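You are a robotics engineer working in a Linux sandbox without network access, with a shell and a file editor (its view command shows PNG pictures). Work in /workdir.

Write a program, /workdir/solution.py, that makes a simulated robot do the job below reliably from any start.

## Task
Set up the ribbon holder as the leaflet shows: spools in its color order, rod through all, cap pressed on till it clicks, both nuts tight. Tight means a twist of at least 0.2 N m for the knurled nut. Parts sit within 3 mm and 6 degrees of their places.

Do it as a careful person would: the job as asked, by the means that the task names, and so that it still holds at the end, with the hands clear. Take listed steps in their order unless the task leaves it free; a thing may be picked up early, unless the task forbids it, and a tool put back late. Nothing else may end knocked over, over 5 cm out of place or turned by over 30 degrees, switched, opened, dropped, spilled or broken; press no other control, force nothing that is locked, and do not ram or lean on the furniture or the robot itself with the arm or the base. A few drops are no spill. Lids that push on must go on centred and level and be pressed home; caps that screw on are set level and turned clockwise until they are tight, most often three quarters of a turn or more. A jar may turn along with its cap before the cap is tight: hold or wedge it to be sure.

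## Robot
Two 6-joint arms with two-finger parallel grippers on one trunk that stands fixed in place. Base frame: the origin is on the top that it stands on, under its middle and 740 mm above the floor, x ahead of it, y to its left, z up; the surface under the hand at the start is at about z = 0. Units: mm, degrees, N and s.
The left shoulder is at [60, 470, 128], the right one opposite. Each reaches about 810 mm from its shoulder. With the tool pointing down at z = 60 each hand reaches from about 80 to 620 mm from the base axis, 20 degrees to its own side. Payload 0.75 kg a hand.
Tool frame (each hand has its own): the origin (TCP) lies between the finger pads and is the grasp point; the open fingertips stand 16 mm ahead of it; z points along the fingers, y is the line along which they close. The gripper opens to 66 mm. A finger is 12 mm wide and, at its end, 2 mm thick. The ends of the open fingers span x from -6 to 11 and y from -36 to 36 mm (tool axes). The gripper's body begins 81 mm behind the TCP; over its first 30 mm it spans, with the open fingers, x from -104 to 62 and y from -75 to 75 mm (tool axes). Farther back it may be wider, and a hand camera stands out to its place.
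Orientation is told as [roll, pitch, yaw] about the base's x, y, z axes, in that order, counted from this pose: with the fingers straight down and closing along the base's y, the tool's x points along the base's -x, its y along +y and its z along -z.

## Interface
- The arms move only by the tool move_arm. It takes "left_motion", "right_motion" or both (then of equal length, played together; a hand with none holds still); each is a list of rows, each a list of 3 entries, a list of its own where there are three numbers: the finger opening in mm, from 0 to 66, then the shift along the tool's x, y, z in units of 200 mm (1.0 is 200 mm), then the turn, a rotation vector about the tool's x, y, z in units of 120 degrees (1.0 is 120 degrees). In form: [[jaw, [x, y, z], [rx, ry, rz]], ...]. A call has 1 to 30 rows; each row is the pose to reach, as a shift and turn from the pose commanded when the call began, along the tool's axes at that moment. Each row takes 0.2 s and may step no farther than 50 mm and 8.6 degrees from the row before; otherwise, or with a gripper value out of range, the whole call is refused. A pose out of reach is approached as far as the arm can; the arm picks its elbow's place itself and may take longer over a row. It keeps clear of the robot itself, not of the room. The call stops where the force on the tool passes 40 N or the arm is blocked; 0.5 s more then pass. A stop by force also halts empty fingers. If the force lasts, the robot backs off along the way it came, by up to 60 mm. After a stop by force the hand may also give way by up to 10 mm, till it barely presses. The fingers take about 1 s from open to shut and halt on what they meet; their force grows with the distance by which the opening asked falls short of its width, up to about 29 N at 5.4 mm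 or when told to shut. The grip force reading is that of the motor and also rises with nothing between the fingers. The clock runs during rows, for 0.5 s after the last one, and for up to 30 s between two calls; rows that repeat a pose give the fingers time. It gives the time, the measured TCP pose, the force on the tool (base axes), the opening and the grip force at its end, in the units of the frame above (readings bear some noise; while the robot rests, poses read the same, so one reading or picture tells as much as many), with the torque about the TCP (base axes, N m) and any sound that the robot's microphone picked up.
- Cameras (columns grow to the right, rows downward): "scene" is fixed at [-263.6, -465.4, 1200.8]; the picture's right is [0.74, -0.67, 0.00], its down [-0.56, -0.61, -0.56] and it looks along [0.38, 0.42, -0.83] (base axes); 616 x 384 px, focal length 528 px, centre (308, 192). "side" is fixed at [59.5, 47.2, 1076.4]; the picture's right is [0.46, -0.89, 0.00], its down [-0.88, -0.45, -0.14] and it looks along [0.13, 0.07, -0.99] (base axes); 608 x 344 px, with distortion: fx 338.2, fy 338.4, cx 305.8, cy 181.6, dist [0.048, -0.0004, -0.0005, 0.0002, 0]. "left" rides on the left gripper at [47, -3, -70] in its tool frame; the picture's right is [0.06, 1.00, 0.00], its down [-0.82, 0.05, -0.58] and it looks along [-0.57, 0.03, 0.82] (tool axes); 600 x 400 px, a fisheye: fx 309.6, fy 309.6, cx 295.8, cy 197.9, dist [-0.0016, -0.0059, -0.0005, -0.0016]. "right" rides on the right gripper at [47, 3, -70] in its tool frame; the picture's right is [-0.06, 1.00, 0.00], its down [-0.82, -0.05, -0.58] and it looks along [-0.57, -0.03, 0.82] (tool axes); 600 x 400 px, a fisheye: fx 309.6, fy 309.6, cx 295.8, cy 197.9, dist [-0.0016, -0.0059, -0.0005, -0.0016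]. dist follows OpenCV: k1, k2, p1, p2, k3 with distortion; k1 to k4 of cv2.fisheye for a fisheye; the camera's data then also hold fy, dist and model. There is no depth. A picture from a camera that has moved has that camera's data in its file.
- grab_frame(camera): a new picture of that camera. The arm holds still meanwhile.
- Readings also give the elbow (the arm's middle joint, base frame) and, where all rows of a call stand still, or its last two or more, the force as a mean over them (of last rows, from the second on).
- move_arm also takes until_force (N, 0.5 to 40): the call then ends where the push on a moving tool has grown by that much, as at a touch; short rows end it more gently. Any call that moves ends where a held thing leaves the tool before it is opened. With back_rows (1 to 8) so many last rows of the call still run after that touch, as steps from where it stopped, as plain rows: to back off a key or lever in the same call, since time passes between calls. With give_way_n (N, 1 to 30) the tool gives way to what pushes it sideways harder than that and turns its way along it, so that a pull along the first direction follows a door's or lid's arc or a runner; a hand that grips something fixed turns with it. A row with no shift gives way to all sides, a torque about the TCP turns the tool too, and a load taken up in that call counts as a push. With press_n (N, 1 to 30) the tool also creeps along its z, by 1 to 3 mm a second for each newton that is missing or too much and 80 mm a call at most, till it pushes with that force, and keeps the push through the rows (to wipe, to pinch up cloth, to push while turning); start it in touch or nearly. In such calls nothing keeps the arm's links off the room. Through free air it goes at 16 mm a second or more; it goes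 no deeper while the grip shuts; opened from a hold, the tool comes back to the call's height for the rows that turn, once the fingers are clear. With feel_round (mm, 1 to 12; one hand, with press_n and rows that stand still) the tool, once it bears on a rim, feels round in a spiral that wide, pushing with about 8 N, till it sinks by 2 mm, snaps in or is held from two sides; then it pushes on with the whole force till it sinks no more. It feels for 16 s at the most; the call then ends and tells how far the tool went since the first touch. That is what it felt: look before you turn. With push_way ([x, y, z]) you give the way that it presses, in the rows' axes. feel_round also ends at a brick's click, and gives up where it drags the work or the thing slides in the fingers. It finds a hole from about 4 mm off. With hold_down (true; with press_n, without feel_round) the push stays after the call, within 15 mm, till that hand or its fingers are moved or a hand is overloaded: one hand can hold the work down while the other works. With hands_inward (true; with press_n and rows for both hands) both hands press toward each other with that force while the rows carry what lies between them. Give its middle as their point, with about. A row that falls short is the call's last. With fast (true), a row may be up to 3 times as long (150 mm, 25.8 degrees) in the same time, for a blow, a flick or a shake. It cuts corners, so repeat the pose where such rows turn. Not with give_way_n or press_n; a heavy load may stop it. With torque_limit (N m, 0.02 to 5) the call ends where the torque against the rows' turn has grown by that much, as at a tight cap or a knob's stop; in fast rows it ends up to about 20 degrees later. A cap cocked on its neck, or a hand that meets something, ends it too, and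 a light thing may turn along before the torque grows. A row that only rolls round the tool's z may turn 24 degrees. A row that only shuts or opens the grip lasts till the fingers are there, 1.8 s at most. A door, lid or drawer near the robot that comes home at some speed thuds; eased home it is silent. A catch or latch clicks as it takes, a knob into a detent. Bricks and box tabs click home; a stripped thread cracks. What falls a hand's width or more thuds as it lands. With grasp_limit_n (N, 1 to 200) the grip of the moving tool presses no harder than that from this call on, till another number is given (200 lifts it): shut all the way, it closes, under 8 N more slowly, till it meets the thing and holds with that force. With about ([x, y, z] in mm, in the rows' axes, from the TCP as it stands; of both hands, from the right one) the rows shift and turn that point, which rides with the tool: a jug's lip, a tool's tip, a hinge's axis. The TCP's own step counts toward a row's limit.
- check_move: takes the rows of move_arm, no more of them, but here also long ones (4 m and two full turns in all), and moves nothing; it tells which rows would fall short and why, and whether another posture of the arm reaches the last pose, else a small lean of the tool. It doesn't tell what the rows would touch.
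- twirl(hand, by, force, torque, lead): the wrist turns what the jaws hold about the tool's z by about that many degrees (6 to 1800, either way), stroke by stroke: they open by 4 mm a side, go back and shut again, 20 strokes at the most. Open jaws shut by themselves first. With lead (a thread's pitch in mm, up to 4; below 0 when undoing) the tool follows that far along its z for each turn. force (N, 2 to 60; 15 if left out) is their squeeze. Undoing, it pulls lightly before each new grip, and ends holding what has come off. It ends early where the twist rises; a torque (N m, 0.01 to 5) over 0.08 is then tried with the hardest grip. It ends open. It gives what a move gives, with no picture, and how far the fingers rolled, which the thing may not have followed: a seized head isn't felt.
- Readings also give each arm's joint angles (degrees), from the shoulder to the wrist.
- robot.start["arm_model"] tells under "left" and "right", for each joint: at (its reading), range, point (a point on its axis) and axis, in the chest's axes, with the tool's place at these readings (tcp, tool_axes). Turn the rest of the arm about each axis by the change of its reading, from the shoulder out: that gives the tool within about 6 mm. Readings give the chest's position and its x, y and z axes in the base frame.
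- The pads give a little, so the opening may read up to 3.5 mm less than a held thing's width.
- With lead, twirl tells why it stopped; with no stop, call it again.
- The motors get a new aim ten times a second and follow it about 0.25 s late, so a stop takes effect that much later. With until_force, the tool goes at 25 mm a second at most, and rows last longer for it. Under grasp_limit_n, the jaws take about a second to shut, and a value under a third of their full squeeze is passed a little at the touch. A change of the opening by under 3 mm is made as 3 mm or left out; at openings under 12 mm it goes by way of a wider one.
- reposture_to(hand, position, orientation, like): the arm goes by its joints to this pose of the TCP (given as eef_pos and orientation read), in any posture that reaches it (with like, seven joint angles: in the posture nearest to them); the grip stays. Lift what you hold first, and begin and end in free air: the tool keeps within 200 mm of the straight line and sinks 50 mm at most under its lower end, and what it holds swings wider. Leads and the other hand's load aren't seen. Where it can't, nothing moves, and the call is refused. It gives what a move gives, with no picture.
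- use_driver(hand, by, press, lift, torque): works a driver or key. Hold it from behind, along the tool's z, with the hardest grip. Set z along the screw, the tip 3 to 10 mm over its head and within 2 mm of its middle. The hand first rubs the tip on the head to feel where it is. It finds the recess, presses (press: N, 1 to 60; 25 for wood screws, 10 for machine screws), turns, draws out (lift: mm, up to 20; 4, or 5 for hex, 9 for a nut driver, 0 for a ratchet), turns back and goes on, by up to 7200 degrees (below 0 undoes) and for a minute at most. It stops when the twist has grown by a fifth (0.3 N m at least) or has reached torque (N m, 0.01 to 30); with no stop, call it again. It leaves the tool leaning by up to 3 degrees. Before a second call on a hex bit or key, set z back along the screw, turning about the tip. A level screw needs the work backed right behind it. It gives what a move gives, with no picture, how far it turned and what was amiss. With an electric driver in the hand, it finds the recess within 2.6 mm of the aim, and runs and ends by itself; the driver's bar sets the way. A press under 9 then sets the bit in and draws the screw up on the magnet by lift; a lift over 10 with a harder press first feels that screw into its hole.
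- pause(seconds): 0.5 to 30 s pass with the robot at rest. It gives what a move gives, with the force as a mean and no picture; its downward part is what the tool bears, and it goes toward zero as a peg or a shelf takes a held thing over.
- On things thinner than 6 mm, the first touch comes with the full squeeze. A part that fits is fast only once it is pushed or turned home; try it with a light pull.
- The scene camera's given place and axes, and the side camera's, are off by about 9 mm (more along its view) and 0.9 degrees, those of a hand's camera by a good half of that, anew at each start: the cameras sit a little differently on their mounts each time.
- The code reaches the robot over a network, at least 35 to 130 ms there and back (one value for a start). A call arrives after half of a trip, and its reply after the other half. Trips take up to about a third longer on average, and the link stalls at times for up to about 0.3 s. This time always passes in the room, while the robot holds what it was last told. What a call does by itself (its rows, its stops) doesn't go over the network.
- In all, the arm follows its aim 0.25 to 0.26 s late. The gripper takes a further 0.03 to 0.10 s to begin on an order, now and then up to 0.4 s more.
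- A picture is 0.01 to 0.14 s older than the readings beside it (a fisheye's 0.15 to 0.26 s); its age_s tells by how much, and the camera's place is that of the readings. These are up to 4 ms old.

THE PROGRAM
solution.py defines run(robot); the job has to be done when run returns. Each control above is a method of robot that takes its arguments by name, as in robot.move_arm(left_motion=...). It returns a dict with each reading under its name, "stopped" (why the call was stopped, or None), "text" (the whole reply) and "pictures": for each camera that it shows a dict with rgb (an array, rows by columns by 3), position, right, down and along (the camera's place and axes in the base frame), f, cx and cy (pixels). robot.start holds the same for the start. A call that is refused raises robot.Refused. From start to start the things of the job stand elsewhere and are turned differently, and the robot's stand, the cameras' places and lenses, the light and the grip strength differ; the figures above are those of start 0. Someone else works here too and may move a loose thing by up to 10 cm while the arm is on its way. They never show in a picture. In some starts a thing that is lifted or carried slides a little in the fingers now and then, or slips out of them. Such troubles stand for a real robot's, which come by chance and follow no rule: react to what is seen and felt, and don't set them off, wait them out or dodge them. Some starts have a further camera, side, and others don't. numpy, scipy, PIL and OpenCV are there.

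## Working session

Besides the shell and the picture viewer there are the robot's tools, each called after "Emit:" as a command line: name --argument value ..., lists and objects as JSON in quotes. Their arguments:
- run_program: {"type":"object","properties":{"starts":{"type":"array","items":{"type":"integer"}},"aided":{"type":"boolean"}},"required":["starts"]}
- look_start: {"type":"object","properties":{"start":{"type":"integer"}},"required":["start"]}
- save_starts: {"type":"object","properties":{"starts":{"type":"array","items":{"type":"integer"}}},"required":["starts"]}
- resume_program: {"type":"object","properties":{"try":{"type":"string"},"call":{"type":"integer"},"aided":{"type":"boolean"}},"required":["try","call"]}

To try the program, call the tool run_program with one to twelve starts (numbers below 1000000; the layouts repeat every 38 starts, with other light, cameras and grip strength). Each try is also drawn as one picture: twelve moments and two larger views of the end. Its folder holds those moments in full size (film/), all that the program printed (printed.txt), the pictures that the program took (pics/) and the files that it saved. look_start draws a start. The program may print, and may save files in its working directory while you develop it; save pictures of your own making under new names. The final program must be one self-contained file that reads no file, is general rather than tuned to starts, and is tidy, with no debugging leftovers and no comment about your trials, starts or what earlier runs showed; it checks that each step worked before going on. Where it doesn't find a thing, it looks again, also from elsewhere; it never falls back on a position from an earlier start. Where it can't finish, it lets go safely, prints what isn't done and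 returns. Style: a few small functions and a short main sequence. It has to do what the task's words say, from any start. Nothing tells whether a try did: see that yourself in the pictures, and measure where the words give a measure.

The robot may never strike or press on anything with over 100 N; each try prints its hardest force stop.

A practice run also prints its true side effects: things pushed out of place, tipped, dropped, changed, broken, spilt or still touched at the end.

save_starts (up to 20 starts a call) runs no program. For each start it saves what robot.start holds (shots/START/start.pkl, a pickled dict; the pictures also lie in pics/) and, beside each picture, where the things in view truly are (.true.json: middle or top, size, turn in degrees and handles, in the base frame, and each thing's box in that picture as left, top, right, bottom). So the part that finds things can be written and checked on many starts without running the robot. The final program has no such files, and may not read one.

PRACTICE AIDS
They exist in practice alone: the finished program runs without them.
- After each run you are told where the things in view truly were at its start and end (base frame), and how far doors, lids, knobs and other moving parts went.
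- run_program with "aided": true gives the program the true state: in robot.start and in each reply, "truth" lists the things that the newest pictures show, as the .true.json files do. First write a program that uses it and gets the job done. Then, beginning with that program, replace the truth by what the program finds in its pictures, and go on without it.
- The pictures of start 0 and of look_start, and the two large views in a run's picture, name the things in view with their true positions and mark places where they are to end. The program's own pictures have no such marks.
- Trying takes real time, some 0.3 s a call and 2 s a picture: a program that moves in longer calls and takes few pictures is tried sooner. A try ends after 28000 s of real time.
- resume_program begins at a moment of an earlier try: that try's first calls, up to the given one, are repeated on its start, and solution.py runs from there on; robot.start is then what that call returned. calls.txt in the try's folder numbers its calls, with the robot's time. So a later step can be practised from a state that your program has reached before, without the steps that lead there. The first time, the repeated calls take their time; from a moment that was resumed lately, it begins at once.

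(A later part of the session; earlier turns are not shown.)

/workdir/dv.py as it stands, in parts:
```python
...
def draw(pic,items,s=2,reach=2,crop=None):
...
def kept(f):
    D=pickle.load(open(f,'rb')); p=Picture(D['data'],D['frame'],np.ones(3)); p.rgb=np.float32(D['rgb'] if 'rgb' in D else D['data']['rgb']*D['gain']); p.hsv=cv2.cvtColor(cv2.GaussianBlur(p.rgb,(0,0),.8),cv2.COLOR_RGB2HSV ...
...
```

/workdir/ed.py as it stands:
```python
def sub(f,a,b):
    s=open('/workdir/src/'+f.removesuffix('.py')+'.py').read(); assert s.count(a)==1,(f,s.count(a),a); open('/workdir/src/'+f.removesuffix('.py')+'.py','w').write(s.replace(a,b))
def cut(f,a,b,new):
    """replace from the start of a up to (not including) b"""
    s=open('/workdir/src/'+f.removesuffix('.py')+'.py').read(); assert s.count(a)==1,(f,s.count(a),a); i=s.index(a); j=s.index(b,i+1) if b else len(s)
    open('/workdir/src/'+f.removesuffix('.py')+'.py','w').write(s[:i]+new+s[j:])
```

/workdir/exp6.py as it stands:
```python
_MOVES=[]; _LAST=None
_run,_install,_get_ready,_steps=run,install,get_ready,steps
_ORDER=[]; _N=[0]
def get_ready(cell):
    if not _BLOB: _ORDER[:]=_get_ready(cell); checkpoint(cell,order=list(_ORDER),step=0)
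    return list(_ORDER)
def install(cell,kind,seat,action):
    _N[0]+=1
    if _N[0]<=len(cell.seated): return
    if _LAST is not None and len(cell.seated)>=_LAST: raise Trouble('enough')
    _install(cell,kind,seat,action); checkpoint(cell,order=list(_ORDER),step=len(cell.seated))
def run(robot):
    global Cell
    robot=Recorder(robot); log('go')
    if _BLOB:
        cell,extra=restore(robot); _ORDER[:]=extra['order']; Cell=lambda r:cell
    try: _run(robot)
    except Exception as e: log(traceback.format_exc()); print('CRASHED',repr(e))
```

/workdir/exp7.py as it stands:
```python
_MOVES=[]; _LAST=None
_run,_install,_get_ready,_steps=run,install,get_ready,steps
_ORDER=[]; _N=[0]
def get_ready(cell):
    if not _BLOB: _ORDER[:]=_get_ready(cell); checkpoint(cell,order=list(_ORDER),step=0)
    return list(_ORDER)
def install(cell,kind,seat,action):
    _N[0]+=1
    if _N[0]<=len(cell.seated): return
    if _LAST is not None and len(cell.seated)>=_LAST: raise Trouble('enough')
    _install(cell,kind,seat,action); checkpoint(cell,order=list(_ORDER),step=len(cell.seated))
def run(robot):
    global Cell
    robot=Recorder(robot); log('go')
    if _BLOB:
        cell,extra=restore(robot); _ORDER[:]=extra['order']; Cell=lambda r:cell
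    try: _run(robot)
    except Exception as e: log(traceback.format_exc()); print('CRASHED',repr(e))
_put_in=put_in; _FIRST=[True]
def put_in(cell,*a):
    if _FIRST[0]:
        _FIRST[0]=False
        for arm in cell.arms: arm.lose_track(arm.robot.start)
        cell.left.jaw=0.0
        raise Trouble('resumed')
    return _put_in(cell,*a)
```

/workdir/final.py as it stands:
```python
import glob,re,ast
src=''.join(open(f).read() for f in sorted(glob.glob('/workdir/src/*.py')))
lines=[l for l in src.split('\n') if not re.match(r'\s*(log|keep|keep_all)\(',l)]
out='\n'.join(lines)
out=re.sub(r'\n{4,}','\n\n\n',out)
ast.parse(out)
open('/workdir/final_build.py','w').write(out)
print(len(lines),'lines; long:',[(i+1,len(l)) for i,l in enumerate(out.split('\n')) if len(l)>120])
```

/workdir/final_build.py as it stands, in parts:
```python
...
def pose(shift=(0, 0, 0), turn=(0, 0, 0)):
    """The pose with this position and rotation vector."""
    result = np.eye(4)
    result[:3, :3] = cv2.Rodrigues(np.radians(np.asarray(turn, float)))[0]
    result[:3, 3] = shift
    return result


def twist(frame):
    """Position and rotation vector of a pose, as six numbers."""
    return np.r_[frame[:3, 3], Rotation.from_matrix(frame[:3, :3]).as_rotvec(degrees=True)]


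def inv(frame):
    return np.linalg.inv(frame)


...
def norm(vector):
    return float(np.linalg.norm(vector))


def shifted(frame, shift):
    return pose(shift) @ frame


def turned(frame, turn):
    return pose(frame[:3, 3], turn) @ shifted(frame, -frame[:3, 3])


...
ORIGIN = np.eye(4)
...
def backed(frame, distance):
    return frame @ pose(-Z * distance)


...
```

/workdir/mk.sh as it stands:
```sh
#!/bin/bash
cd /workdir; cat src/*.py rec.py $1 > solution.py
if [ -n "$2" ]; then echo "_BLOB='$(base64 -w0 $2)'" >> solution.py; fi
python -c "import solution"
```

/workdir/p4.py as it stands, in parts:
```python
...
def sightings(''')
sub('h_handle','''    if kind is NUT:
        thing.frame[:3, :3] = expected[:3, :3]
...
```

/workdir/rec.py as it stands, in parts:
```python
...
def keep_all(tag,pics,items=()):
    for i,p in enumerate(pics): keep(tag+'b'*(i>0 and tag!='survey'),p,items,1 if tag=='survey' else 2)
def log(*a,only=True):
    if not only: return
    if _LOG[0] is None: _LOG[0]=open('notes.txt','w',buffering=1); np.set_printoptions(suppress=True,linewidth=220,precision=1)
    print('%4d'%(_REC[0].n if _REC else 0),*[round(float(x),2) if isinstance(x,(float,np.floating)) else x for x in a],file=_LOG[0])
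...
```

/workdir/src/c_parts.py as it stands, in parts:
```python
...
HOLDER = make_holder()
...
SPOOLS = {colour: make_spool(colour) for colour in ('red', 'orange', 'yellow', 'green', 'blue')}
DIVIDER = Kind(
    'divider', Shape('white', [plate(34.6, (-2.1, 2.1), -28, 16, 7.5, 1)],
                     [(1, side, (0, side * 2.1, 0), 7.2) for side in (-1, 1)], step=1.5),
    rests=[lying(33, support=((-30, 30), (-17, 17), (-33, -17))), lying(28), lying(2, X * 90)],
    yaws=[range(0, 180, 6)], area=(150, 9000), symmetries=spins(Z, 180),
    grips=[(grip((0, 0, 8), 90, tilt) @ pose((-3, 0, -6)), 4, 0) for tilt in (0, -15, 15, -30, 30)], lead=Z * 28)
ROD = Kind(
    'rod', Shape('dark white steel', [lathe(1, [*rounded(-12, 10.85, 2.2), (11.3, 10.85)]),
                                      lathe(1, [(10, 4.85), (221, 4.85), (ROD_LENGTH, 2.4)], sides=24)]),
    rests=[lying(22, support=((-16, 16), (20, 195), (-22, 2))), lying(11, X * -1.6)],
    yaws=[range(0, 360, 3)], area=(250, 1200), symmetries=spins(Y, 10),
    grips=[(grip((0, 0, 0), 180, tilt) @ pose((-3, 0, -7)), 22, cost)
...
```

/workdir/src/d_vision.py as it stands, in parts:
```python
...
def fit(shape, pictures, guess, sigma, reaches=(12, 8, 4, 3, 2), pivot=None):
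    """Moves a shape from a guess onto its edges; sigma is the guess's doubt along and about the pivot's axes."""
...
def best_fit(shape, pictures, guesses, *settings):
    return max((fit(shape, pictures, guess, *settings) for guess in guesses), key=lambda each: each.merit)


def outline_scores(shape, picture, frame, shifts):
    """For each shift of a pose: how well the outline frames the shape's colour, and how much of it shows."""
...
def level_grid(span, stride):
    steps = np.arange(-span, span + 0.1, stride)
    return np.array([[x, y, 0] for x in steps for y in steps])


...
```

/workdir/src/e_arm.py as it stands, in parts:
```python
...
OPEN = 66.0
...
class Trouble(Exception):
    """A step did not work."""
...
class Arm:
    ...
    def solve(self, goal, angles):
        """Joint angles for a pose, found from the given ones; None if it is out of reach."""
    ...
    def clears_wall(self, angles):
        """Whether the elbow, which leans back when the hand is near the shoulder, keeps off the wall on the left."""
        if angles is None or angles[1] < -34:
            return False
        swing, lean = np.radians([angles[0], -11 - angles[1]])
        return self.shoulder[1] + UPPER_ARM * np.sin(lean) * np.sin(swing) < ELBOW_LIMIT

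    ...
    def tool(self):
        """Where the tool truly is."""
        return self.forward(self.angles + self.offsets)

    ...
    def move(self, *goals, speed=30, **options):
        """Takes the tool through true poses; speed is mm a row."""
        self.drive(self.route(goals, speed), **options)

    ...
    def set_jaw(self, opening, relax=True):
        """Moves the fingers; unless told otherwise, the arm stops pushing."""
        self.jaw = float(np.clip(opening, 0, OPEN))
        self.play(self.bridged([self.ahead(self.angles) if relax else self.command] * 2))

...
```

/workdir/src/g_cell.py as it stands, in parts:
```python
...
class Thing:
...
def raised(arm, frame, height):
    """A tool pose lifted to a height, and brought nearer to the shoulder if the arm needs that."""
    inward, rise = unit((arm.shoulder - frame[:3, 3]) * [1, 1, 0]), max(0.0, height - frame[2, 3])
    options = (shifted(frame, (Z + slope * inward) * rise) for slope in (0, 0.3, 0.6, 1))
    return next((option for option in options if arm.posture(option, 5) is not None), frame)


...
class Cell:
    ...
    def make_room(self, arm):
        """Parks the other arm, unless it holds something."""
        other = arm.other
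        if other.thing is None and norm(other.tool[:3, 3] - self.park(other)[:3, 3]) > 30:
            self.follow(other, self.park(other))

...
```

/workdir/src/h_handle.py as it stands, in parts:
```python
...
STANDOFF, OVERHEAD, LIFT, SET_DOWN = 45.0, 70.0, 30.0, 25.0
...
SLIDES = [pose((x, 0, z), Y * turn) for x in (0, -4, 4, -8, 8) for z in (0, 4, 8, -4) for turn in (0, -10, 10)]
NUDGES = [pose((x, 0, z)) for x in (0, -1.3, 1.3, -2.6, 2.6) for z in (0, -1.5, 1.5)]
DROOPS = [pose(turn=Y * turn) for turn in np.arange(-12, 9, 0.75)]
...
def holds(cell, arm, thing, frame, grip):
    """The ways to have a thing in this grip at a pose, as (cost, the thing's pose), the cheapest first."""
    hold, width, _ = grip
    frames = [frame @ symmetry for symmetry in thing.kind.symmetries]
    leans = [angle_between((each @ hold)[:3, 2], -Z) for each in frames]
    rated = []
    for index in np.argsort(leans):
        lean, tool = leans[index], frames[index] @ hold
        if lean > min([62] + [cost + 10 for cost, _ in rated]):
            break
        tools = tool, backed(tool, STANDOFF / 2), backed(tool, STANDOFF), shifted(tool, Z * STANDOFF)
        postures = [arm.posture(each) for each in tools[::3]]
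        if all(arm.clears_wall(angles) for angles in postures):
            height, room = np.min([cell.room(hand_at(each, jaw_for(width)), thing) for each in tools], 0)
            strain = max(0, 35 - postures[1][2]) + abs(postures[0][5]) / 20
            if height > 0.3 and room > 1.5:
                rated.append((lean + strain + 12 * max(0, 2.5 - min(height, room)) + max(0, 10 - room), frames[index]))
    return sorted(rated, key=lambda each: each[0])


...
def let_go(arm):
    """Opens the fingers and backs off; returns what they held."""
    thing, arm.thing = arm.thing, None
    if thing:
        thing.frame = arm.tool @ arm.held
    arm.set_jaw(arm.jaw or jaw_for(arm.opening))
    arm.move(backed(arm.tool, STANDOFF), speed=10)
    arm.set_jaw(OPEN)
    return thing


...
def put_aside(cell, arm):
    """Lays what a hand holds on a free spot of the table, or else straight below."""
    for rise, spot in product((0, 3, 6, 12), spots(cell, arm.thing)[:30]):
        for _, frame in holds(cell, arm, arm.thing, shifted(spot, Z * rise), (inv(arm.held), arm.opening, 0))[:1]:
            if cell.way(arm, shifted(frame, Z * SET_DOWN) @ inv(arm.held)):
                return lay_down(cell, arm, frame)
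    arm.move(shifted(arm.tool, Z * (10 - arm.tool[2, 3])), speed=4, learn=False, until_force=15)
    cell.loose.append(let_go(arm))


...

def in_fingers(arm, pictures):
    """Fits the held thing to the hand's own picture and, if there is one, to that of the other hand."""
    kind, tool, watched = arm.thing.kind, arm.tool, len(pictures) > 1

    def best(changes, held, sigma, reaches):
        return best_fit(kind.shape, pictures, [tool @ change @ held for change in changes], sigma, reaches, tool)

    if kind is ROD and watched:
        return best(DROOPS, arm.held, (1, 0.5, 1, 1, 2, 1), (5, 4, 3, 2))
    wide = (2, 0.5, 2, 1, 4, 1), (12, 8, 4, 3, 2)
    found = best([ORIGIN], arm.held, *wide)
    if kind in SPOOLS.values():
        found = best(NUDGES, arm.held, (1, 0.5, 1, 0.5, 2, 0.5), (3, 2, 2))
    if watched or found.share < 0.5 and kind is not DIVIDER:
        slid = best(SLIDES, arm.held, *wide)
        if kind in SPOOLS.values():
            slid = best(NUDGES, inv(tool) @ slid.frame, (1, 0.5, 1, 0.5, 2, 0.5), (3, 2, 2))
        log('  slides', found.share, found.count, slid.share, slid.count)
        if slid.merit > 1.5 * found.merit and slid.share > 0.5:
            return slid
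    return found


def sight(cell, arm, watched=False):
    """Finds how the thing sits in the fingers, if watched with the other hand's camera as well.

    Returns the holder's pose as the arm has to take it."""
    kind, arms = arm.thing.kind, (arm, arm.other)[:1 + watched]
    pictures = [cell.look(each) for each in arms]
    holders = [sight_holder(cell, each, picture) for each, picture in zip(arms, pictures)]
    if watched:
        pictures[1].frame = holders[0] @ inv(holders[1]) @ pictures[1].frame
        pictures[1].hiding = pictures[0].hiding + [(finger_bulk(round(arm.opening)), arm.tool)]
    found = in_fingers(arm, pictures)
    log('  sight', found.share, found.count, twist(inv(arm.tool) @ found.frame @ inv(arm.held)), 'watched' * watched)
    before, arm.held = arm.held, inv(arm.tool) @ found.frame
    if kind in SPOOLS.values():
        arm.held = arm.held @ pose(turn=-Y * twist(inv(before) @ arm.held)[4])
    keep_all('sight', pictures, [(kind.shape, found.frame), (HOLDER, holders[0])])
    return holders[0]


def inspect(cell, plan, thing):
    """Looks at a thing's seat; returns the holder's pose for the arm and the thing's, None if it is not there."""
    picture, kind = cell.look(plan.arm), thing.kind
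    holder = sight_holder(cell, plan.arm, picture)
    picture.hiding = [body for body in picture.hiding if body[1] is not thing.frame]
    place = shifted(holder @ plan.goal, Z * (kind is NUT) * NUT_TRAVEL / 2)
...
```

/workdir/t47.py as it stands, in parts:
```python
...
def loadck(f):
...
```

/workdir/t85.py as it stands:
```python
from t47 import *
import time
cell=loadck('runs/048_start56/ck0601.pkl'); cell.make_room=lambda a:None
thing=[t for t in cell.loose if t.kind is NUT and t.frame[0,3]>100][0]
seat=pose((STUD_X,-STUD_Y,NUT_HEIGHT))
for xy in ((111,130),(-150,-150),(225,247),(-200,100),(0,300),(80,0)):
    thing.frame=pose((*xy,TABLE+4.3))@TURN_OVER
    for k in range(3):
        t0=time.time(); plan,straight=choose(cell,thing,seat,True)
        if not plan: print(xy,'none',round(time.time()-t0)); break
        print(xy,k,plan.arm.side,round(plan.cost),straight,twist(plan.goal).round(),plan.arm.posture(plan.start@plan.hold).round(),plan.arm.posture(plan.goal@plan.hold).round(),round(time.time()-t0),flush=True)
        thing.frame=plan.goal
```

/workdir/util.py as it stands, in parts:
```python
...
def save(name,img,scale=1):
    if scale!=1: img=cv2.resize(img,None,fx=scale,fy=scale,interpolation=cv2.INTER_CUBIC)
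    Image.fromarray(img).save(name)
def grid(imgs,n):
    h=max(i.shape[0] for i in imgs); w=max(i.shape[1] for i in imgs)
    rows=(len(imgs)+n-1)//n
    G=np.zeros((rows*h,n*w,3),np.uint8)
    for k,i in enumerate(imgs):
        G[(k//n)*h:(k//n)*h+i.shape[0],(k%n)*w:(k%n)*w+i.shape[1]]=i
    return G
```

View /workdir/v/a.png

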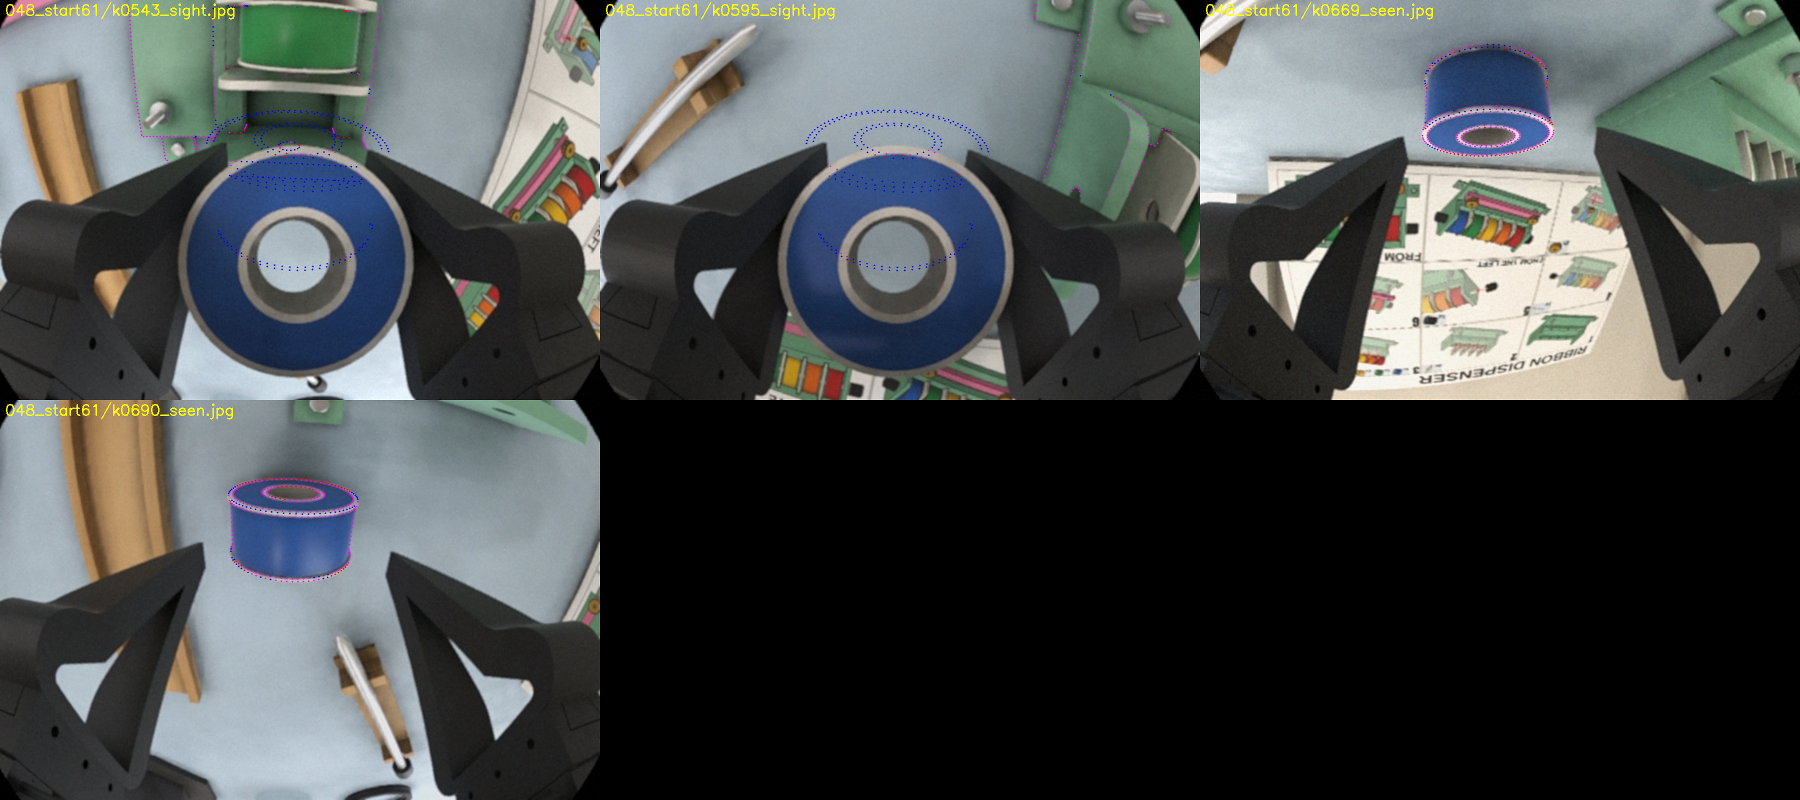

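```bash
cd /workdir; cat > t87.py <<'E'
from t47 import *
import time
def seek2(shape, pictures, guess, shifts, turns):
    frames = [turned(guess, t) for t in turns]
    scores = np.array([sum(outline_scores(shape, picture, frame, shifts)[0] for picture in pictures) for frame in frames])
    return [shifted(f,shifts[s.argmax()]) for f,s in zip(frames,scores)],scores.max(1)
ims=[]
for run,n,col in (('048_start61',410,'blue'),('048_start61',422,'blue'),('048_start61',433,'blue'),('048_start61',457,'blue'),('048_start61',595,'blue'),('047_start79',417,None),('048_start61',382,'green'),('048_start61',698,'blue')):
    cell=loadck(sorted(glob.glob(f'runs/{run}/ck*.pkl'))[0])
    notes=[l for l in open(f'runs/{run}/notes.txt') if ' approach ' in l and int(l.split()[0])<n][-1].split()
    kind=SPOOLS[notes[2]]; arm=cell.left if notes[4]=='left' else cell.right
    p,fr=kept(f'runs/{run}/k{n:04d}_sight.pkl'); tool=p.frame@inv(arm.mount); held=inv(tool)@fr[0]
    nominal=held.copy(); nominal[:3,3]=(1.5,0,8)
    t0=time.time()
    shifts=level_grid(30,2)[:,[0,2,1]]@tool[:3,:3].T
    gs,sc=seek2(kind.rough,[p],tool@nominal,shifts,[tool[:3,1]*a for a in range(-90,90,10)])
    t1=time.time()
    fs=[fit(kind.shape,[p],g,(2,0.5,2,1,4,1),(12,8,4,3,2),tool) for g in gs]
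    f=max(fs,key=lambda f:f.merit)
    g=best_fit(kind.shape,[p],[tool@c@inv(tool)@f.frame for c in NUDGES],(1,0.5,1,0.5,2,0.5),(3,2,2),tool)
    print(run,n,'held',held[:3,3],'scores',sc.round(2),'\n   merits',[round(f.merit) for f in fs],round(f.share,2),round(g.share,2),g.count,(inv(tool)@g.frame)[:3,3],twist(inv(tool)@g.frame@inv(nominal))[3:],round(t1-t0,1),round(time.time()-t1,1))
    ims.append(draw(p,[(kind.shape,g.frame)]))
save('v/a.png',grid(ims,4),0.4)
E
python t87.py
```

```text
048_start61 410 held [-1.11  0.43  8.11] scores [0.29 0.22 0.26 0.27 0.32 0.34 0.49 0.4  0.38 0.49 0.41 0.29 0.33 0.31 0.31 0.39 0.36 0.3 ] 
   merits [4, 5, 2, 3, 8, 9, 13, 3, 14, 31, 14, 3, 4, 5, 3, 3, 3, 6] 0.34 0.38 98 [1.63 0.04 2.99] [ 0.12 -1.35 -0.07] 0.1 0.3
048_start61 422 held [-0.17  0.55  8.73] scores [0.3  0.36 0.45 0.37 0.33 0.23 0.24 0.22 0.34 0.37 0.47 0.37 0.34 0.37 0.34 0.33 0.3  0.33] 
   merits [5, 5, 5, 13, 11, 8, 1, 3, 8, 6, 10, 4, 104, 11, 4, 3, 2, 3] 0.68 0.72 166 [-0.44  0.2  -1.41] [-0.04 21.62 -0.25] 0.1 0.3
048_start61 433 held [0.95 0.47 7.66] scores [0.36 0.33 0.27 0.21 0.24 0.18 0.2  0.21 0.21 0.29 0.36 0.37 0.38 0.48 0.48 0.52 0.51 0.44] 
   merits [9, 7, 5, 5, 6, 4, 3, 5, 5, 8, 9, 6, 16, 151, 151, 151, 56, 8] 0.98 0.98 154 [-4.17  0.25 -3.04] [ 0.17 46.52  0.17] 0.1 0.3
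048_start61 457 held [-3.04  0.73  9.58] scores [0.3  0.31 0.21 0.21 0.23 0.21 0.23 0.21 0.21 0.27 0.3  0.29 0.38 0.35 0.47 0.43 0.5  0.38] 
   merits [7, 7, 7, 3, 5, 5, 2, 4, 5, 9, 8, 4, 19, 146, 146, 144, 34, 4] 0.99 0.99 148 [-4.13  0.24 -8.78] [ 0.22 48.21  0.17] 0.1 0.3
048_start61 595 held [ 0.06 -0.11  8.87] scores [0.16 0.16 0.19 0.22 0.21 0.19 0.18 0.21 0.25 0.2  0.2  0.2  0.16 0.15 0.22 0.19 0.21 0.21] 
   merits [8, 3, 4, 3, 8, 3, 1, 1, 5, 2, 4, 3, 4, 17, 31, 13, 25, 4] 0.56 1.0 90 [ -8.35   0.3  -20.3 ] [ 0.29 49.85  0.12] 0.1 0.3
047_start79 417 held [3.22 0.08 5.26] scores [0.22 0.23 0.24 0.25 0.3  0.37 0.34 0.35 0.33 0.55 0.35 0.26 0.26 0.32 0.28 0.33 0.31 0.34] 
   merits [6, 3, 2, 2, 5, 2, 6, 0, 8, 43, 19, 2, 4, 3, 2, 3, 3, 3] 0.4 0.54 143 [3.22 0.09 5.25] [-0.06 -0.01 -0.02] 0.1 0.3
048_start61 382 held [0.55 0.07 6.97] scores [0.27 0.24 0.26 0.29 0.34 0.43 0.3  0.25 0.46 0.55 0.38 0.3  0.34 0.38 0.37 0.34 0.38 0.27] 
   merits [2, 4, 1, 2, 5, 5, 5, 0, 16, 33, 11, 3, 1, 2, 1, 1, 2, 2] 0.35 0.48 129 [-0.34 -0.43  8.59] [0.45 0.2  0.71] 0.1 0.3
048_start61 698 held [ 2.7   0.2  11.02] scores [0.3  0.37 0.33 0.3  0.35 0.38 0.32 0.23 0.37 0.56 0.46 0.31 0.32 0.31 0.35 0.37 0.39 0.32] 
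   merits [7, 7, 5, 4, 4, 3, 8, 13, 14, 120, 23, 7, 3, 3, 5, 3, 3, 4] 0.65 0.65 184 [ 2.66  0.21 11.14] [-0.14  0.04 -0.02] 0.1 0.4
```

View /workdir/v/a.png

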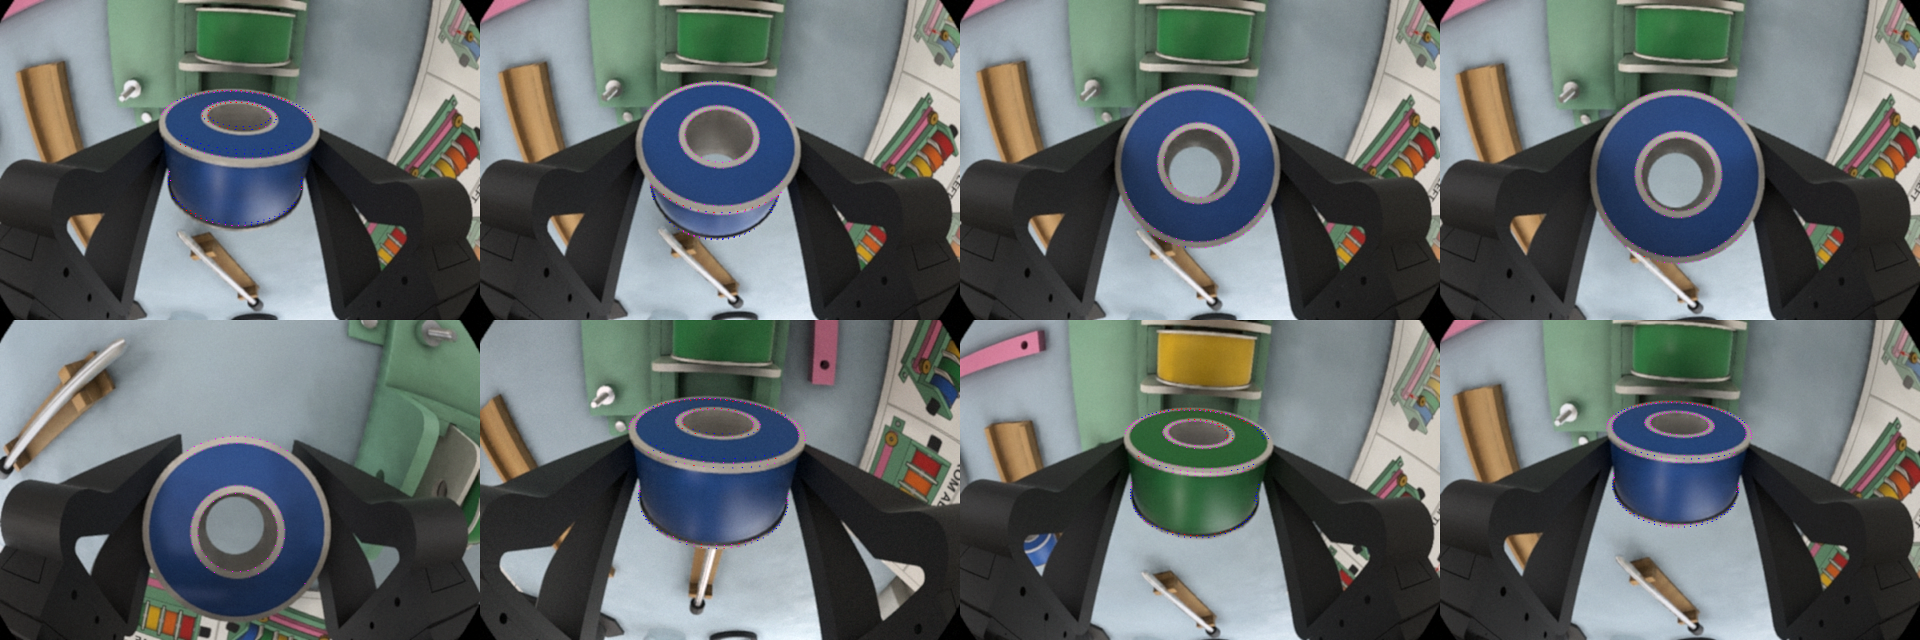

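```bash
cd /workdir; cat > t88.py <<'E'
from t47 import *
import time
ims=[]
for run,n in (('048_start61',410),('047_start79',417),('048_start61',382),('048_start61',698)):
    cell=loadck(sorted(glob.glob(f'runs/{run}/ck*.pkl'))[0])
    notes=[l for l in open(f'runs/{run}/notes.txt') if ' approach ' in l and int(l.split()[0])<n][-1].split()
    kind=SPOOLS[notes[2]]; arm=cell.left if notes[4]=='left' else cell.right
    p,fr=kept(f'runs/{run}/k{n:04d}_sight.pkl'); tool=p.frame@inv(arm.mount); held=inv(tool)@fr[0]
    nominal=held.copy(); nominal[:3,3]=(1.5,0,8)
    t0=time.time()
    fs=[fit(kind.shape,[p],tool@turned(shifted(nominal,(x,0,z)),Y*a),(1,0.5,1,0.5,2,0.5),(3,2,2),tool) for x in np.arange(-5,6,1.5) for z in np.arange(-8,5,1.5) for a in (-8,-4,0,4,8)]
    fs.sort(key=lambda f:-f.merit)
    for g in fs[:4]: print(run,n,round(g.share,2),g.count,(inv(tool)@g.frame)[:3,3],twist(inv(tool)@g.frame@inv(nominal))[3:])
    print(time.time()-t0)
    ims.append(draw(p,[(kind.shape,fs[0].frame)],3,crop=(150,80,450,320)))
save('v/a.png',grid(ims,2),0.8)
E
python t88.py
```

```text
048_start61 410 0.64 160 [2.01 0.18 0.35] [-0.01  0.93 -0.02]
048_start61 410 0.61 152 [1.91 0.17 0.53] [-0.01  0.9   0.02]
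048_start61 410 0.5 127 [1.2  0.08 2.63] [0.   2.45 0.06]
048_start61 410 0.5 124 [ 1.94  0.02 -0.45] [-0.   -0.21  0.14]
3.2018511295318604
047_start79 417 0.71 191 [3.02 0.1  5.48] [-0.03  2.24 -0.05]
047_start79 417 0.71 187 [3.07 0.11 5.39] [-0.02  2.23 -0.05]
047_start79 417 0.62 166 [3.21 0.09 4.82] [-0.    1.77 -0.03]
047_start79 417 0.57 151 [3.12 0.08 4.57] [-0.01  1.21 -0.02]
3.0895440578460693
048_start61 382 0.63 168 [0.52 0.08 7.06] [-0.    0.03 -0.03]
048_start61 382 0.61 164 [0.71 0.06 6.53] [ 0.01 -0.24 -0.03]
048_start61 382 0.58 153 [1.09 0.06 5.58] [-0.   -0.66  0.01]
048_start61 382 0.51 135 [ 0.36 -0.08  6.62] [ 0.02 -0.79  0.14]
3.236212730407715
048_start61 698 0.66 185 [ 2.64  0.21 11.2 ] [-0.04  0.06 -0.02]
048_start61 698 0.65 184 [ 2.68  0.21 11.07] [-0.04  0.03 -0.01]
048_start61 698 0.64 181 [ 2.75  0.2  10.89] [-0.03 -0.06  0.  ]
048_start61 698 0.62 173 [ 2.85  0.19 10.55] [-0.01 -0.16 -0.02]
3.3212459087371826
```

View /workdir/v/a.png

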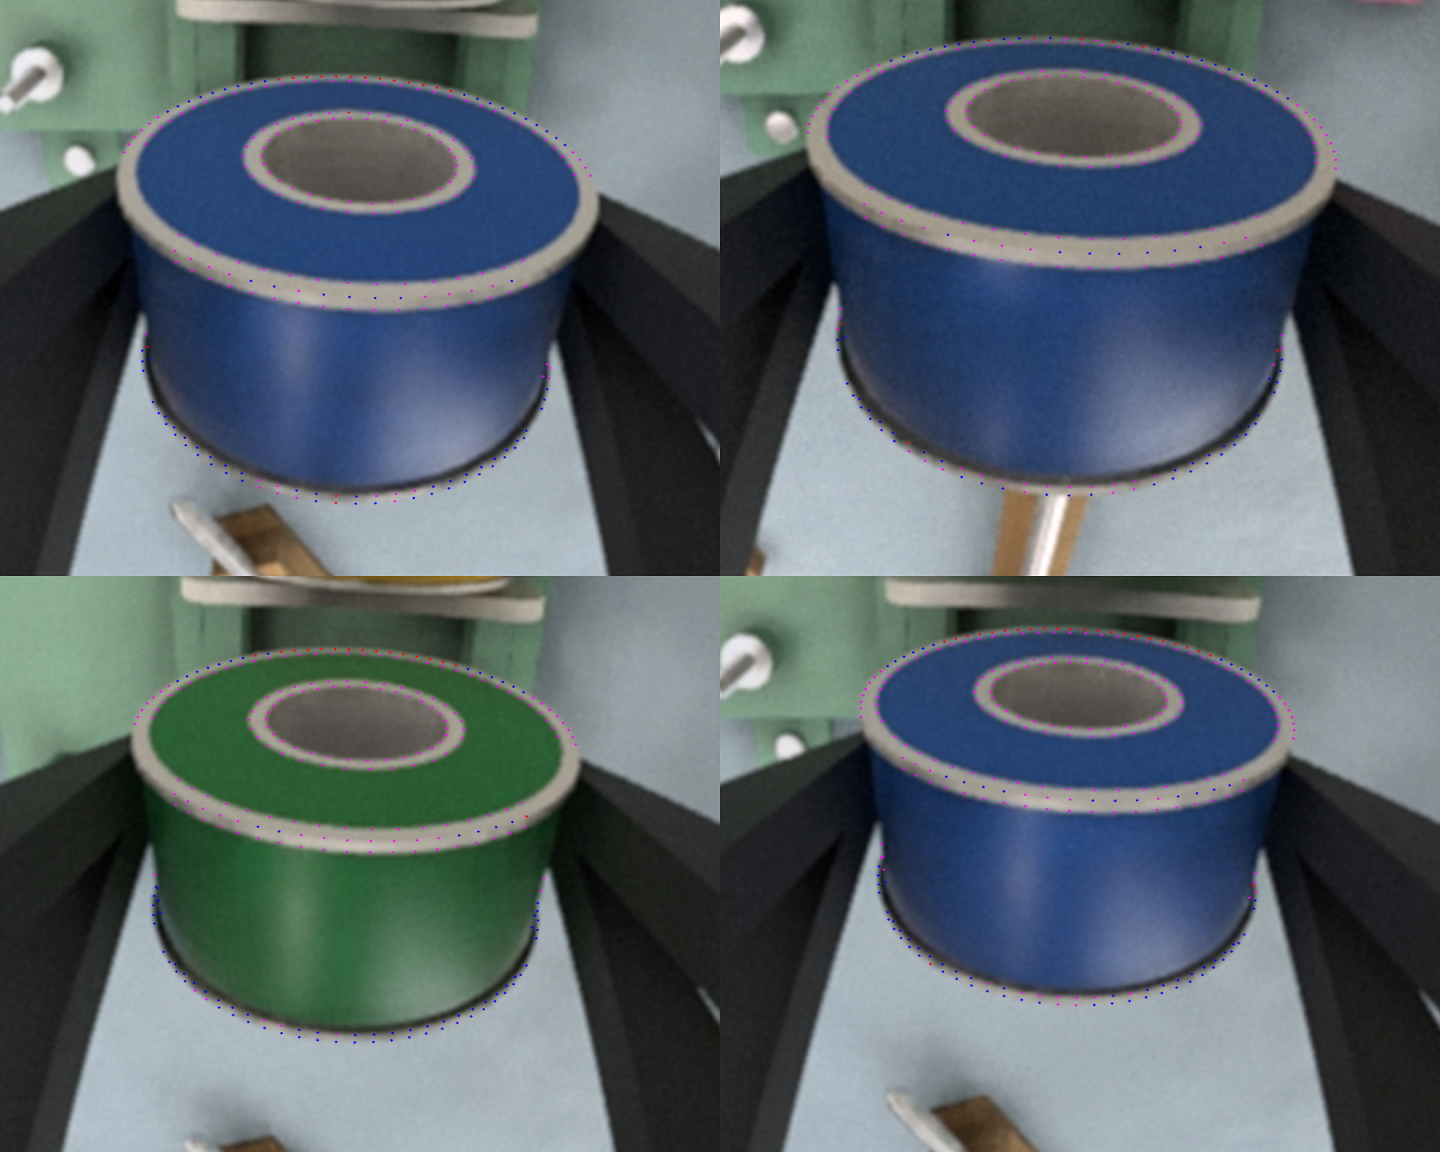

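```bash
cd /workdir; cat > p5.py <<'E'
from ed import *
H='h_handle'
sub(H,"""NUDGES = [""","""SWIVELS = [pose((x, 0, z), Y * turn) for x, z, turn in np.mgrid[-12:13:4, -16:9:4, -50:51:10].reshape(3, -1).T]
NUDGES = [""")
cut(H,"def in_fingers(","def sight(cell",'''def in_fingers(arm, pictures):
    """Fits the held thing to the hand's own picture and, if there is one, to that of the other hand."""
    kind, tool, watched = arm.thing.kind, arm.tool, len(pictures) > 1
    wide, fine = ((2, 0.5, 2, 1, 4, 1), (12, 8, 4, 3, 2)), ((1, 0.5, 1, 0.5, 2, 0.5), (3, 2, 2))

    def best(changes, held, sigma, reaches):
        return best_fit(kind.shape, pictures, [tool @ change @ held for change in changes], sigma, reaches, tool)

    if kind is ROD and watched:
        return best(DROOPS, arm.held, (1, 0.5, 1, 1, 2, 1), (5, 4, 3, 2))
    is_spool = kind in SPOOLS.values()
    found = best(NUDGES, arm.held, *fine) if is_spool else best([ORIGIN], arm.held, *wide)
    if watched or found.share < 0.55 and kind is not DIVIDER:
        slid = best(SWIVELS if is_spool else SLIDES, arm.held, *wide)
        for _ in range(3 * is_spool):
            slid = best([nudge @ pose(turn=Y * turn) for nudge in NUDGES for turn in (0, -3, 3)], inv(tool) @ slid.frame, *fine)
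        log('  slides', found.share, found.count, slid.share, slid.count)
        if slid.merit > 1.4 * found.merit and slid.share > 0.45:
            return slid
    return found


''')
sub(H,"""    before, arm.held = arm.held, inv(arm.tool) @ found.frame
    if kind in SPOOLS.values():
        arm.held = arm.held @ pose(turn=-Y * twist(inv(before) @ arm.held)[4])
    keep_all('sight', pictures, [(kind.shape, found.frame), (HOLDER, holders[0])])
""","""    keep_all('sight', pictures, [(kind.shape, found.frame), (HOLDER, holders[0])])
    if found.share > 0.25 and found.count > 8:
        change = inv(arm.tool @ arm.held) @ found.frame
        if kind in SPOOLS.values():
            change = change @ pose(turn=-Y * twist(change)[4])
        arm.held = arm.held @ change
        if norm(twist(change)[3:]) > 16:
            raise Trouble(f'the {kind.name} has turned in the fingers')
""")
sub(H,"""        if all(arm.clears_wall(angles) for angles in postures):
""","""        if all(arm.clears_wall(angles) for angles in postures) and arm.solve(tools[2], postures[0]) is not None:
""")
sub(H,"""    arm.move(backed(arm.tool, STANDOFF), speed=10)
    arm.set_jaw(OPEN)
    return thing""","""    away = backed(arm.tool, STANDOFF)
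    if arm.solve(away, arm.angles + arm.offsets) is None:
        away = raised(arm, arm.tool, arm.tool[2, 3] + STANDOFF)
    arm.move(away, speed=10)
    arm.set_jaw(OPEN)
    return thing""")
sub(H,'''or else straight below."""
''','''or else straight below."""
    with suppress(Trouble):
        cell.make_room(arm)
''')
E
python p5.py; cat > t89.py <<'E'
from t47 import *
import time,types
for run,n in (('048_start61',410),('048_start61',422),('048_start61',433),('047_start79',417),('048_start61',382),('048_start61',698)):
    cell=loadck(sorted(glob.glob(f'runs/{run}/ck*.pkl'))[0])
    notes=[l for l in open(f'runs/{run}/notes.txt') if ' approach ' in l and int(l.split()[0])<n][-1].split()
    kind=SPOOLS[notes[2]]; arm=cell.left if notes[4]=='left' else cell.right
    p,fr=kept(f'runs/{run}/k{n:04d}_sight.pkl'); tool=p.frame@inv(arm.mount); held=inv(tool)@fr[0]
    nominal=held.copy(); nominal[:3,3]=(1.5,0,8)
    t0=time.time()
    g=in_fingers(types.SimpleNamespace(thing=Thing(kind,ORIGIN),tool=tool,held=nominal),[p])
    print(run,n,round(g.share,2),g.count,(inv(tool)@g.frame)[:3,3],twist(inv(tool)@g.frame@inv(nominal))[3:],round(time.time()-t0,1))
E
python t89.py
```

```text
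  slides 0.32432432432432434 84 0.656 164
048_start61 410 0.66 164 [1.97 0.19 0.45] [-0.04  1.02 -0.03] 7.8
  slides 0.20149253731343283 54 0.7359307359307359 170
048_start61 422 0.74 170 [-0.43  0.2  -1.41] [-0.03 21.56 -0.24] 7.7
  slides 0.1018867924528302 27 0.9808917197452229 154
048_start61 433 0.98 154 [-4.17  0.25 -3.03] [ 0.16 46.54  0.18] 7.5
  slides 0.5093632958801498 136 0.7105263157894737 189
047_start79 417 0.71 189 [3.05 0.11 5.48] [-0.16  2.3  -0.07] 7.7
048_start61 382 0.63 169 [0.68 0.06 6.63] [ 0.01 -0.18 -0.03] 0.1
048_start61 698 0.66 185 [ 2.71  0.2  10.96] [-0.03  0.01 -0.  ] 0.2
```

```bash
cd /workdir; ./mk.sh exp7.py runs/048_start56/ck0601.pkl
```

```text
(no output)
```

Emit:
resume_program --try "048_start56" --call 612

```text
start 56: the program ran to its end; ended at 1640 s after 416 calls; force stops 0; side effects: none; picture: runs/050_start56/film.png
truly, at the start (base frame, mm): spool divider middle [206.0, 286.0, 27.0], turned -84.0 degrees; spool divider middle [210.0, 253.0, 27.0], turned -84.0 degrees; spool divider middle [213.0, 219.0, 27.0], turned -84.0 degrees; spool divider middle [214.0, 185.0, 27.0], turned -84.0 degrees; small ribbon spool middle [337.0, -250.0, 33.0], turned -155.0 degrees; small ribbon spool middle [267.0, -100.0, 33.0], turned -155.0 degrees; small ribbon spool middle [360.0, -300.0, 33.0], turned -155.0 degrees; small ribbon spool middle [290.0, -150.0, 33.0], turned -155.0 degrees; small ribbon spool middle [313.0, -200.0, 33.0], turned -155.0 degrees; spool rod middle [436.0, -163.0, 22.0], turned 176.0 degrees; guide bar middle [431.0, 93.0, 6.0], turned -75.0 degrees; rod cap middle [482.0, 276.0, 11.0], turned -172.0 degrees; knurled nut middle [571.0, 358.0, 7.0], turned -32.0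 degrees; knurled nut middle [406.0, 248.0, 7.0], turned 90.0 degrees; spool cradle middle [312.0, -201.0, 7.0], turned -65.0 degrees; rod rest middle [436.0, -165.0, 12.0], turned -94.0 degrees
truly, at the end (base frame, mm): spool divider middle [348.0, 167.0, 34.0], turned -90.0 degrees; spool divider middle [348.0, 129.0, 34.0], turned -90.0 degrees; spool divider middle [348.0, 91.0, 34.0], turned -90.0 degrees; spool divider middle [348.0, 53.0, 34.0], turned -90.0 degrees; small ribbon spool middle [346.0, 186.0, 40.0], turned -180.0 degrees; small ribbon spool middle [348.0, 147.0, 40.0], turned -180.0 degrees; small ribbon spool middle [350.0, 109.0, 40.0], turned 180.0 degrees; small ribbon spool middle [349.0, 73.0, 40.0], turned 180.0 degrees; small ribbon spool middle [350.0, 34.0, 40.0], turned 180.0 degrees; spool rod middle [348.0, 106.0, 39.0], turned 180.0 degrees; guide bar middle [271.0, 110.0, 25.0], turned -90.0 degrees; rod cap middle [348.0, 224.0, 39.0], turned 1.0 degrees; knurled nut middle [270.0, 28.0, 37.0], turned -158.0 degrees; knurled nut middle [270.0, 192.0, 37.0], turned -36.0 degrees; spool cradle middle [313.0, -200.0, 7.0], turned -65.0 degrees; globe middle [268.0, -490.0, 45.0], turned -90.0 degrees
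The ribbon holder is set up.
```

```bash
cd /workdir; grep -v refused runs/050_start56/notes.txt | cut -c1-170 | grep -v "holder 0" | head -90
```

```text
   0 go
 601 TROUBLE resumed
 613   check nut 0.0 0 [0. 0. 0.] [-0. -0. -0.]
 673 find nut [(0.57, [180, 199, 6, -2]), (0.52, [57, 138, 6, 104])]
 676 approach nut left cost 19 [182.2 198.7  15.9  26.9 177.9  -0. ]
 680   relief 0.09
 680   seen 0.64 [0.1 0.2 0.4] [ 0.  0. -0.]
 681   run up 1 [ 0.1 -0.5  0.6]
 683   closed 25.2 [-0.4  0.4 -0.1 -0.  -0.  -0. ] [ 0.3 -0.6 -0.3] 32.9
 683   aside [0. 0. 0.]
 688   sight 0.8 44 [ 0.1 -0.1 -0.2  0.1  0.2 -0. ] 
 689   run up 1 [-0.2 -0.4  0. ]
 690   going -1.5 [-0.7 -0.2 -0.5  0.1 -0.   0.1] [ 0.6 -1.5 10.1]
 695   check nut 0.94 62 [-0.6 -0.1  1.9] [-1.7 -0.6 -0.3]
 699   run up 1 [-0.  -0.7  0.9]
 701   nut 0.8 59 [-0.2  0.2  5.8]
 707   run up 1 [ 0.3 -0.1  0.5]
 709   nut 0.82 61 [-0.4  0.3  4.9]
 715   run up 1 [ 0.  -0.3  0.8]
 717   nut 0.82 61 [-0.2  0.3  4. ]
 723   run up 1 [-0.1 -0.4  0. ]
 725   nut 0.81 60 [-0.2  0.3  3.1]
 731   run up 1 [0.7 0.  0.7]
 733   nut 0.82 61 [-0.3  0.2  2.1]
 739   run up 1 [0.3 0.2 1.2]
 741   nut 0.85 63 [-0.2  0.3  1.2]
 778   twists [np.float64(0.1)]
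 782   run up 2 [ 0.6 -0.4  0.5]
 784   nut 0.82 61 [-0.   0.2  0.8]
 819     turn 137 [-77.2 -81.9  50.3] [ 1.5 -1.9  0.9] [0.5 0.7 1.8] 25.8
 820     turn 146 [-77.3 -82.1  50.2] [ 1.9 -5.9  3.8] [1.5 0.8 3.1] 25.8
 821     turn 150 [-77.4 -81.9  50.2] [-0.1  1.4 -0.5] [-2.3 -0.5  2.9] 25.8
 822     turn 154 [-77.7 -81.7  50.2] [ 1.4 -2.1  1.6] [1.8 1.4 2.1] 26.0
 823     turn 158 [-77.7 -81.8  50.2] [ 2.  -3.1  3.2] [1.7 1.  1.4] 25.8
 823   twists [np.float64(0.1), np.float64(0.31)]
 827   run up 2 [-0.5 -0.1  0.4]
 829   nut 0.82 61 [-0.3  0.4 -0.3]
 832     turn -151 [-77.8 -82.5  50.8] [ 3.  -6.7  4.3] [2.1 2.  3.5] 25.5
 833     turn -147 [-78.  -83.5  50.6] [ 1.8 -8.1  0.4] [1.6 0.9 3.9] 25.5
 833   twists [np.float64(0.1), np.float64(0.31), np.float64(0.39)]
 838 CHECKPOINT {'order': ['red', 'orange', 'yellow', 'green', 'blue'], 'step': 13} real 311 clock 1392.6
 839 approach nut left cost 19 [ 59.6 138.9  16.1 -44.5 174.4  -0. ]
 843   relief 0.1
 843   seen 0.62 [0.1 0.3 0.4] [ 0.  0. -0.]
 844   run up 1 [ 0.3 -0.2  0. ]
 846   closed 26.0 [ 0.1  0.4 -0.7  0.1 -0.  -0.1] [-0.4  0.  -1. ] 32.8
 846   aside [0. 0. 0.]
 851   sight 0.84 47 [ 0.1 -0.1 -0.5 -0.2 -0.5 -0.1] 
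 853   run up 2 [ 0.1 -0.1 -0.3]
 854   going -1.5 [-0.5  0.3 -0.2  0.1  0.  -0.1] [ 0.2  0.8 11.5]
 859   check nut 0.94 62 [-0.5  0.1  2. ] [-1.4 -0.9  0.1]
 863   run up 1 [-0.5 -0.4 -0.2]
 865   nut 0.8 57 [-0.2 -0.1  5.5]
 871   run up 1 [-0.5  0.6 -0.8]
 873   nut 0.73 53 [-0.1 -0.1  4.8]
 879   run up 1 [-0.2  0.2 -0.7]
 881   nut 0.77 57 [-0.1  0.   3.7]
 887   run up 1 [-0.1  0.8 -0.6]
 889   nut 0.76 56 [-0.1 -0.1  2.8]
 895   run up 1 [ 0.2  0.1 -0.1]
 897   nut 0.76 56 [-0.2 -0.2  2.1]
 903   run up 1 [-0.1 -0.  -0.2]
 905   nut 0.81 60 [-0.2 -0.2  1.1]
 942   twists [np.float64(0.09)]
 945   run up 1 [ 0.  -0.9 -0.1]
 947   nut 0.82 61 [-0.2 -0.1  0.4]
 979     turn 110 [-77.9  82.7  49.7] [ 2.2 -0.5  0.4] [0.6 0.9 1.6] 25.0
 980     turn 119 [-77.9  82.6  49.7] [0.1 0.5 0.9] [-0.1 -0.1  2.8] 25.2
 981     turn 123 [-77.9  82.7  49.7] [2.1 0.5 1.2] [0.8 0.3 3.4] 25.2
 982     turn 127 [-77.9  82.6  49.7] [0.7 0.6 1.6] [0.3 0.6 3.9] 25.2
 982   twists [np.float64(0.09), np.float64(0.39)]
 987 CHECKPOINT {'order': ['red', 'orange', 'yellow', 'green', 'blue'], 'step': 14} real 515 clock 1599.3
 992   check red spool 0.6 113 [-1.4 -0.3  0.5] [ 0.1 -0.   0.3]
 997   check orange spool 0.52 110 [-0.4 -1.1  0.6] [ 0.1 -0.  -0.1]
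1002   check yellow spool 0.62 132 [ 1.8 -0.6  0.9] [ 0.1 -0.   0.1]
1007   check green spool 0.59 112 [1.  1.1 0.5] [-0.1 -0.   0.4]
1012   check blue spool 0.55 113 [ 1.9 -0.4  0.6] [-0.1 -0.  -0.4]
```

```bash
cd /workdir; sed -i 's/for xy in (.*/for xy in ((111,130),(-200,100)):/' t85.py; timeout 560 python t85.py
```

```text
(111, 130) 0 left 301 False [-155.  -84.   12.   69.   69.  -69.] [14. 43. 74. 34. 86. 50.] [  63.   17.  130.  123.   24. -143.] 36
(111, 130) 1 right 299 False [-156. -144.    7.    0.    0.  120.] [  70.   22.  119.  121.   18. -136.] [ 84.  53.  56. -23. 105. -35.] 67
(111, 130) 2 right 4 True [-78. -82.  38.   0.   0.  75.] [74. 28. 91. -0. 61. -0.] [68. 42. 59. -0. 78. -7.] 5
(-200, 100) 0 left 299 False [-155.  -84.   12.   69.   69.  -69.] [ 86.  22. 114. -21.  80. -23.] [  63.   17.  130.  123.   24. -143.] 36
(-200, 100) 1 right 299 False [-156. -144.    7.    0.    0.  120.] [  70.   22.  119.  121.   18. -136.] [ 84.  53.  56. -23. 105. -35.] 66
(-200, 100) 2 right 4 True [-78. -82.  38.   0.   0.  75.] [74. 28. 91. -0. 61. -0.] [68. 42. 59. -0. 78. -7.] 5
```

```bash
cd /workdir; ./mk.sh exp6.py; python final.py
```

```text
1908 lines; long: [(306, 121), (1554, 128)]
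```

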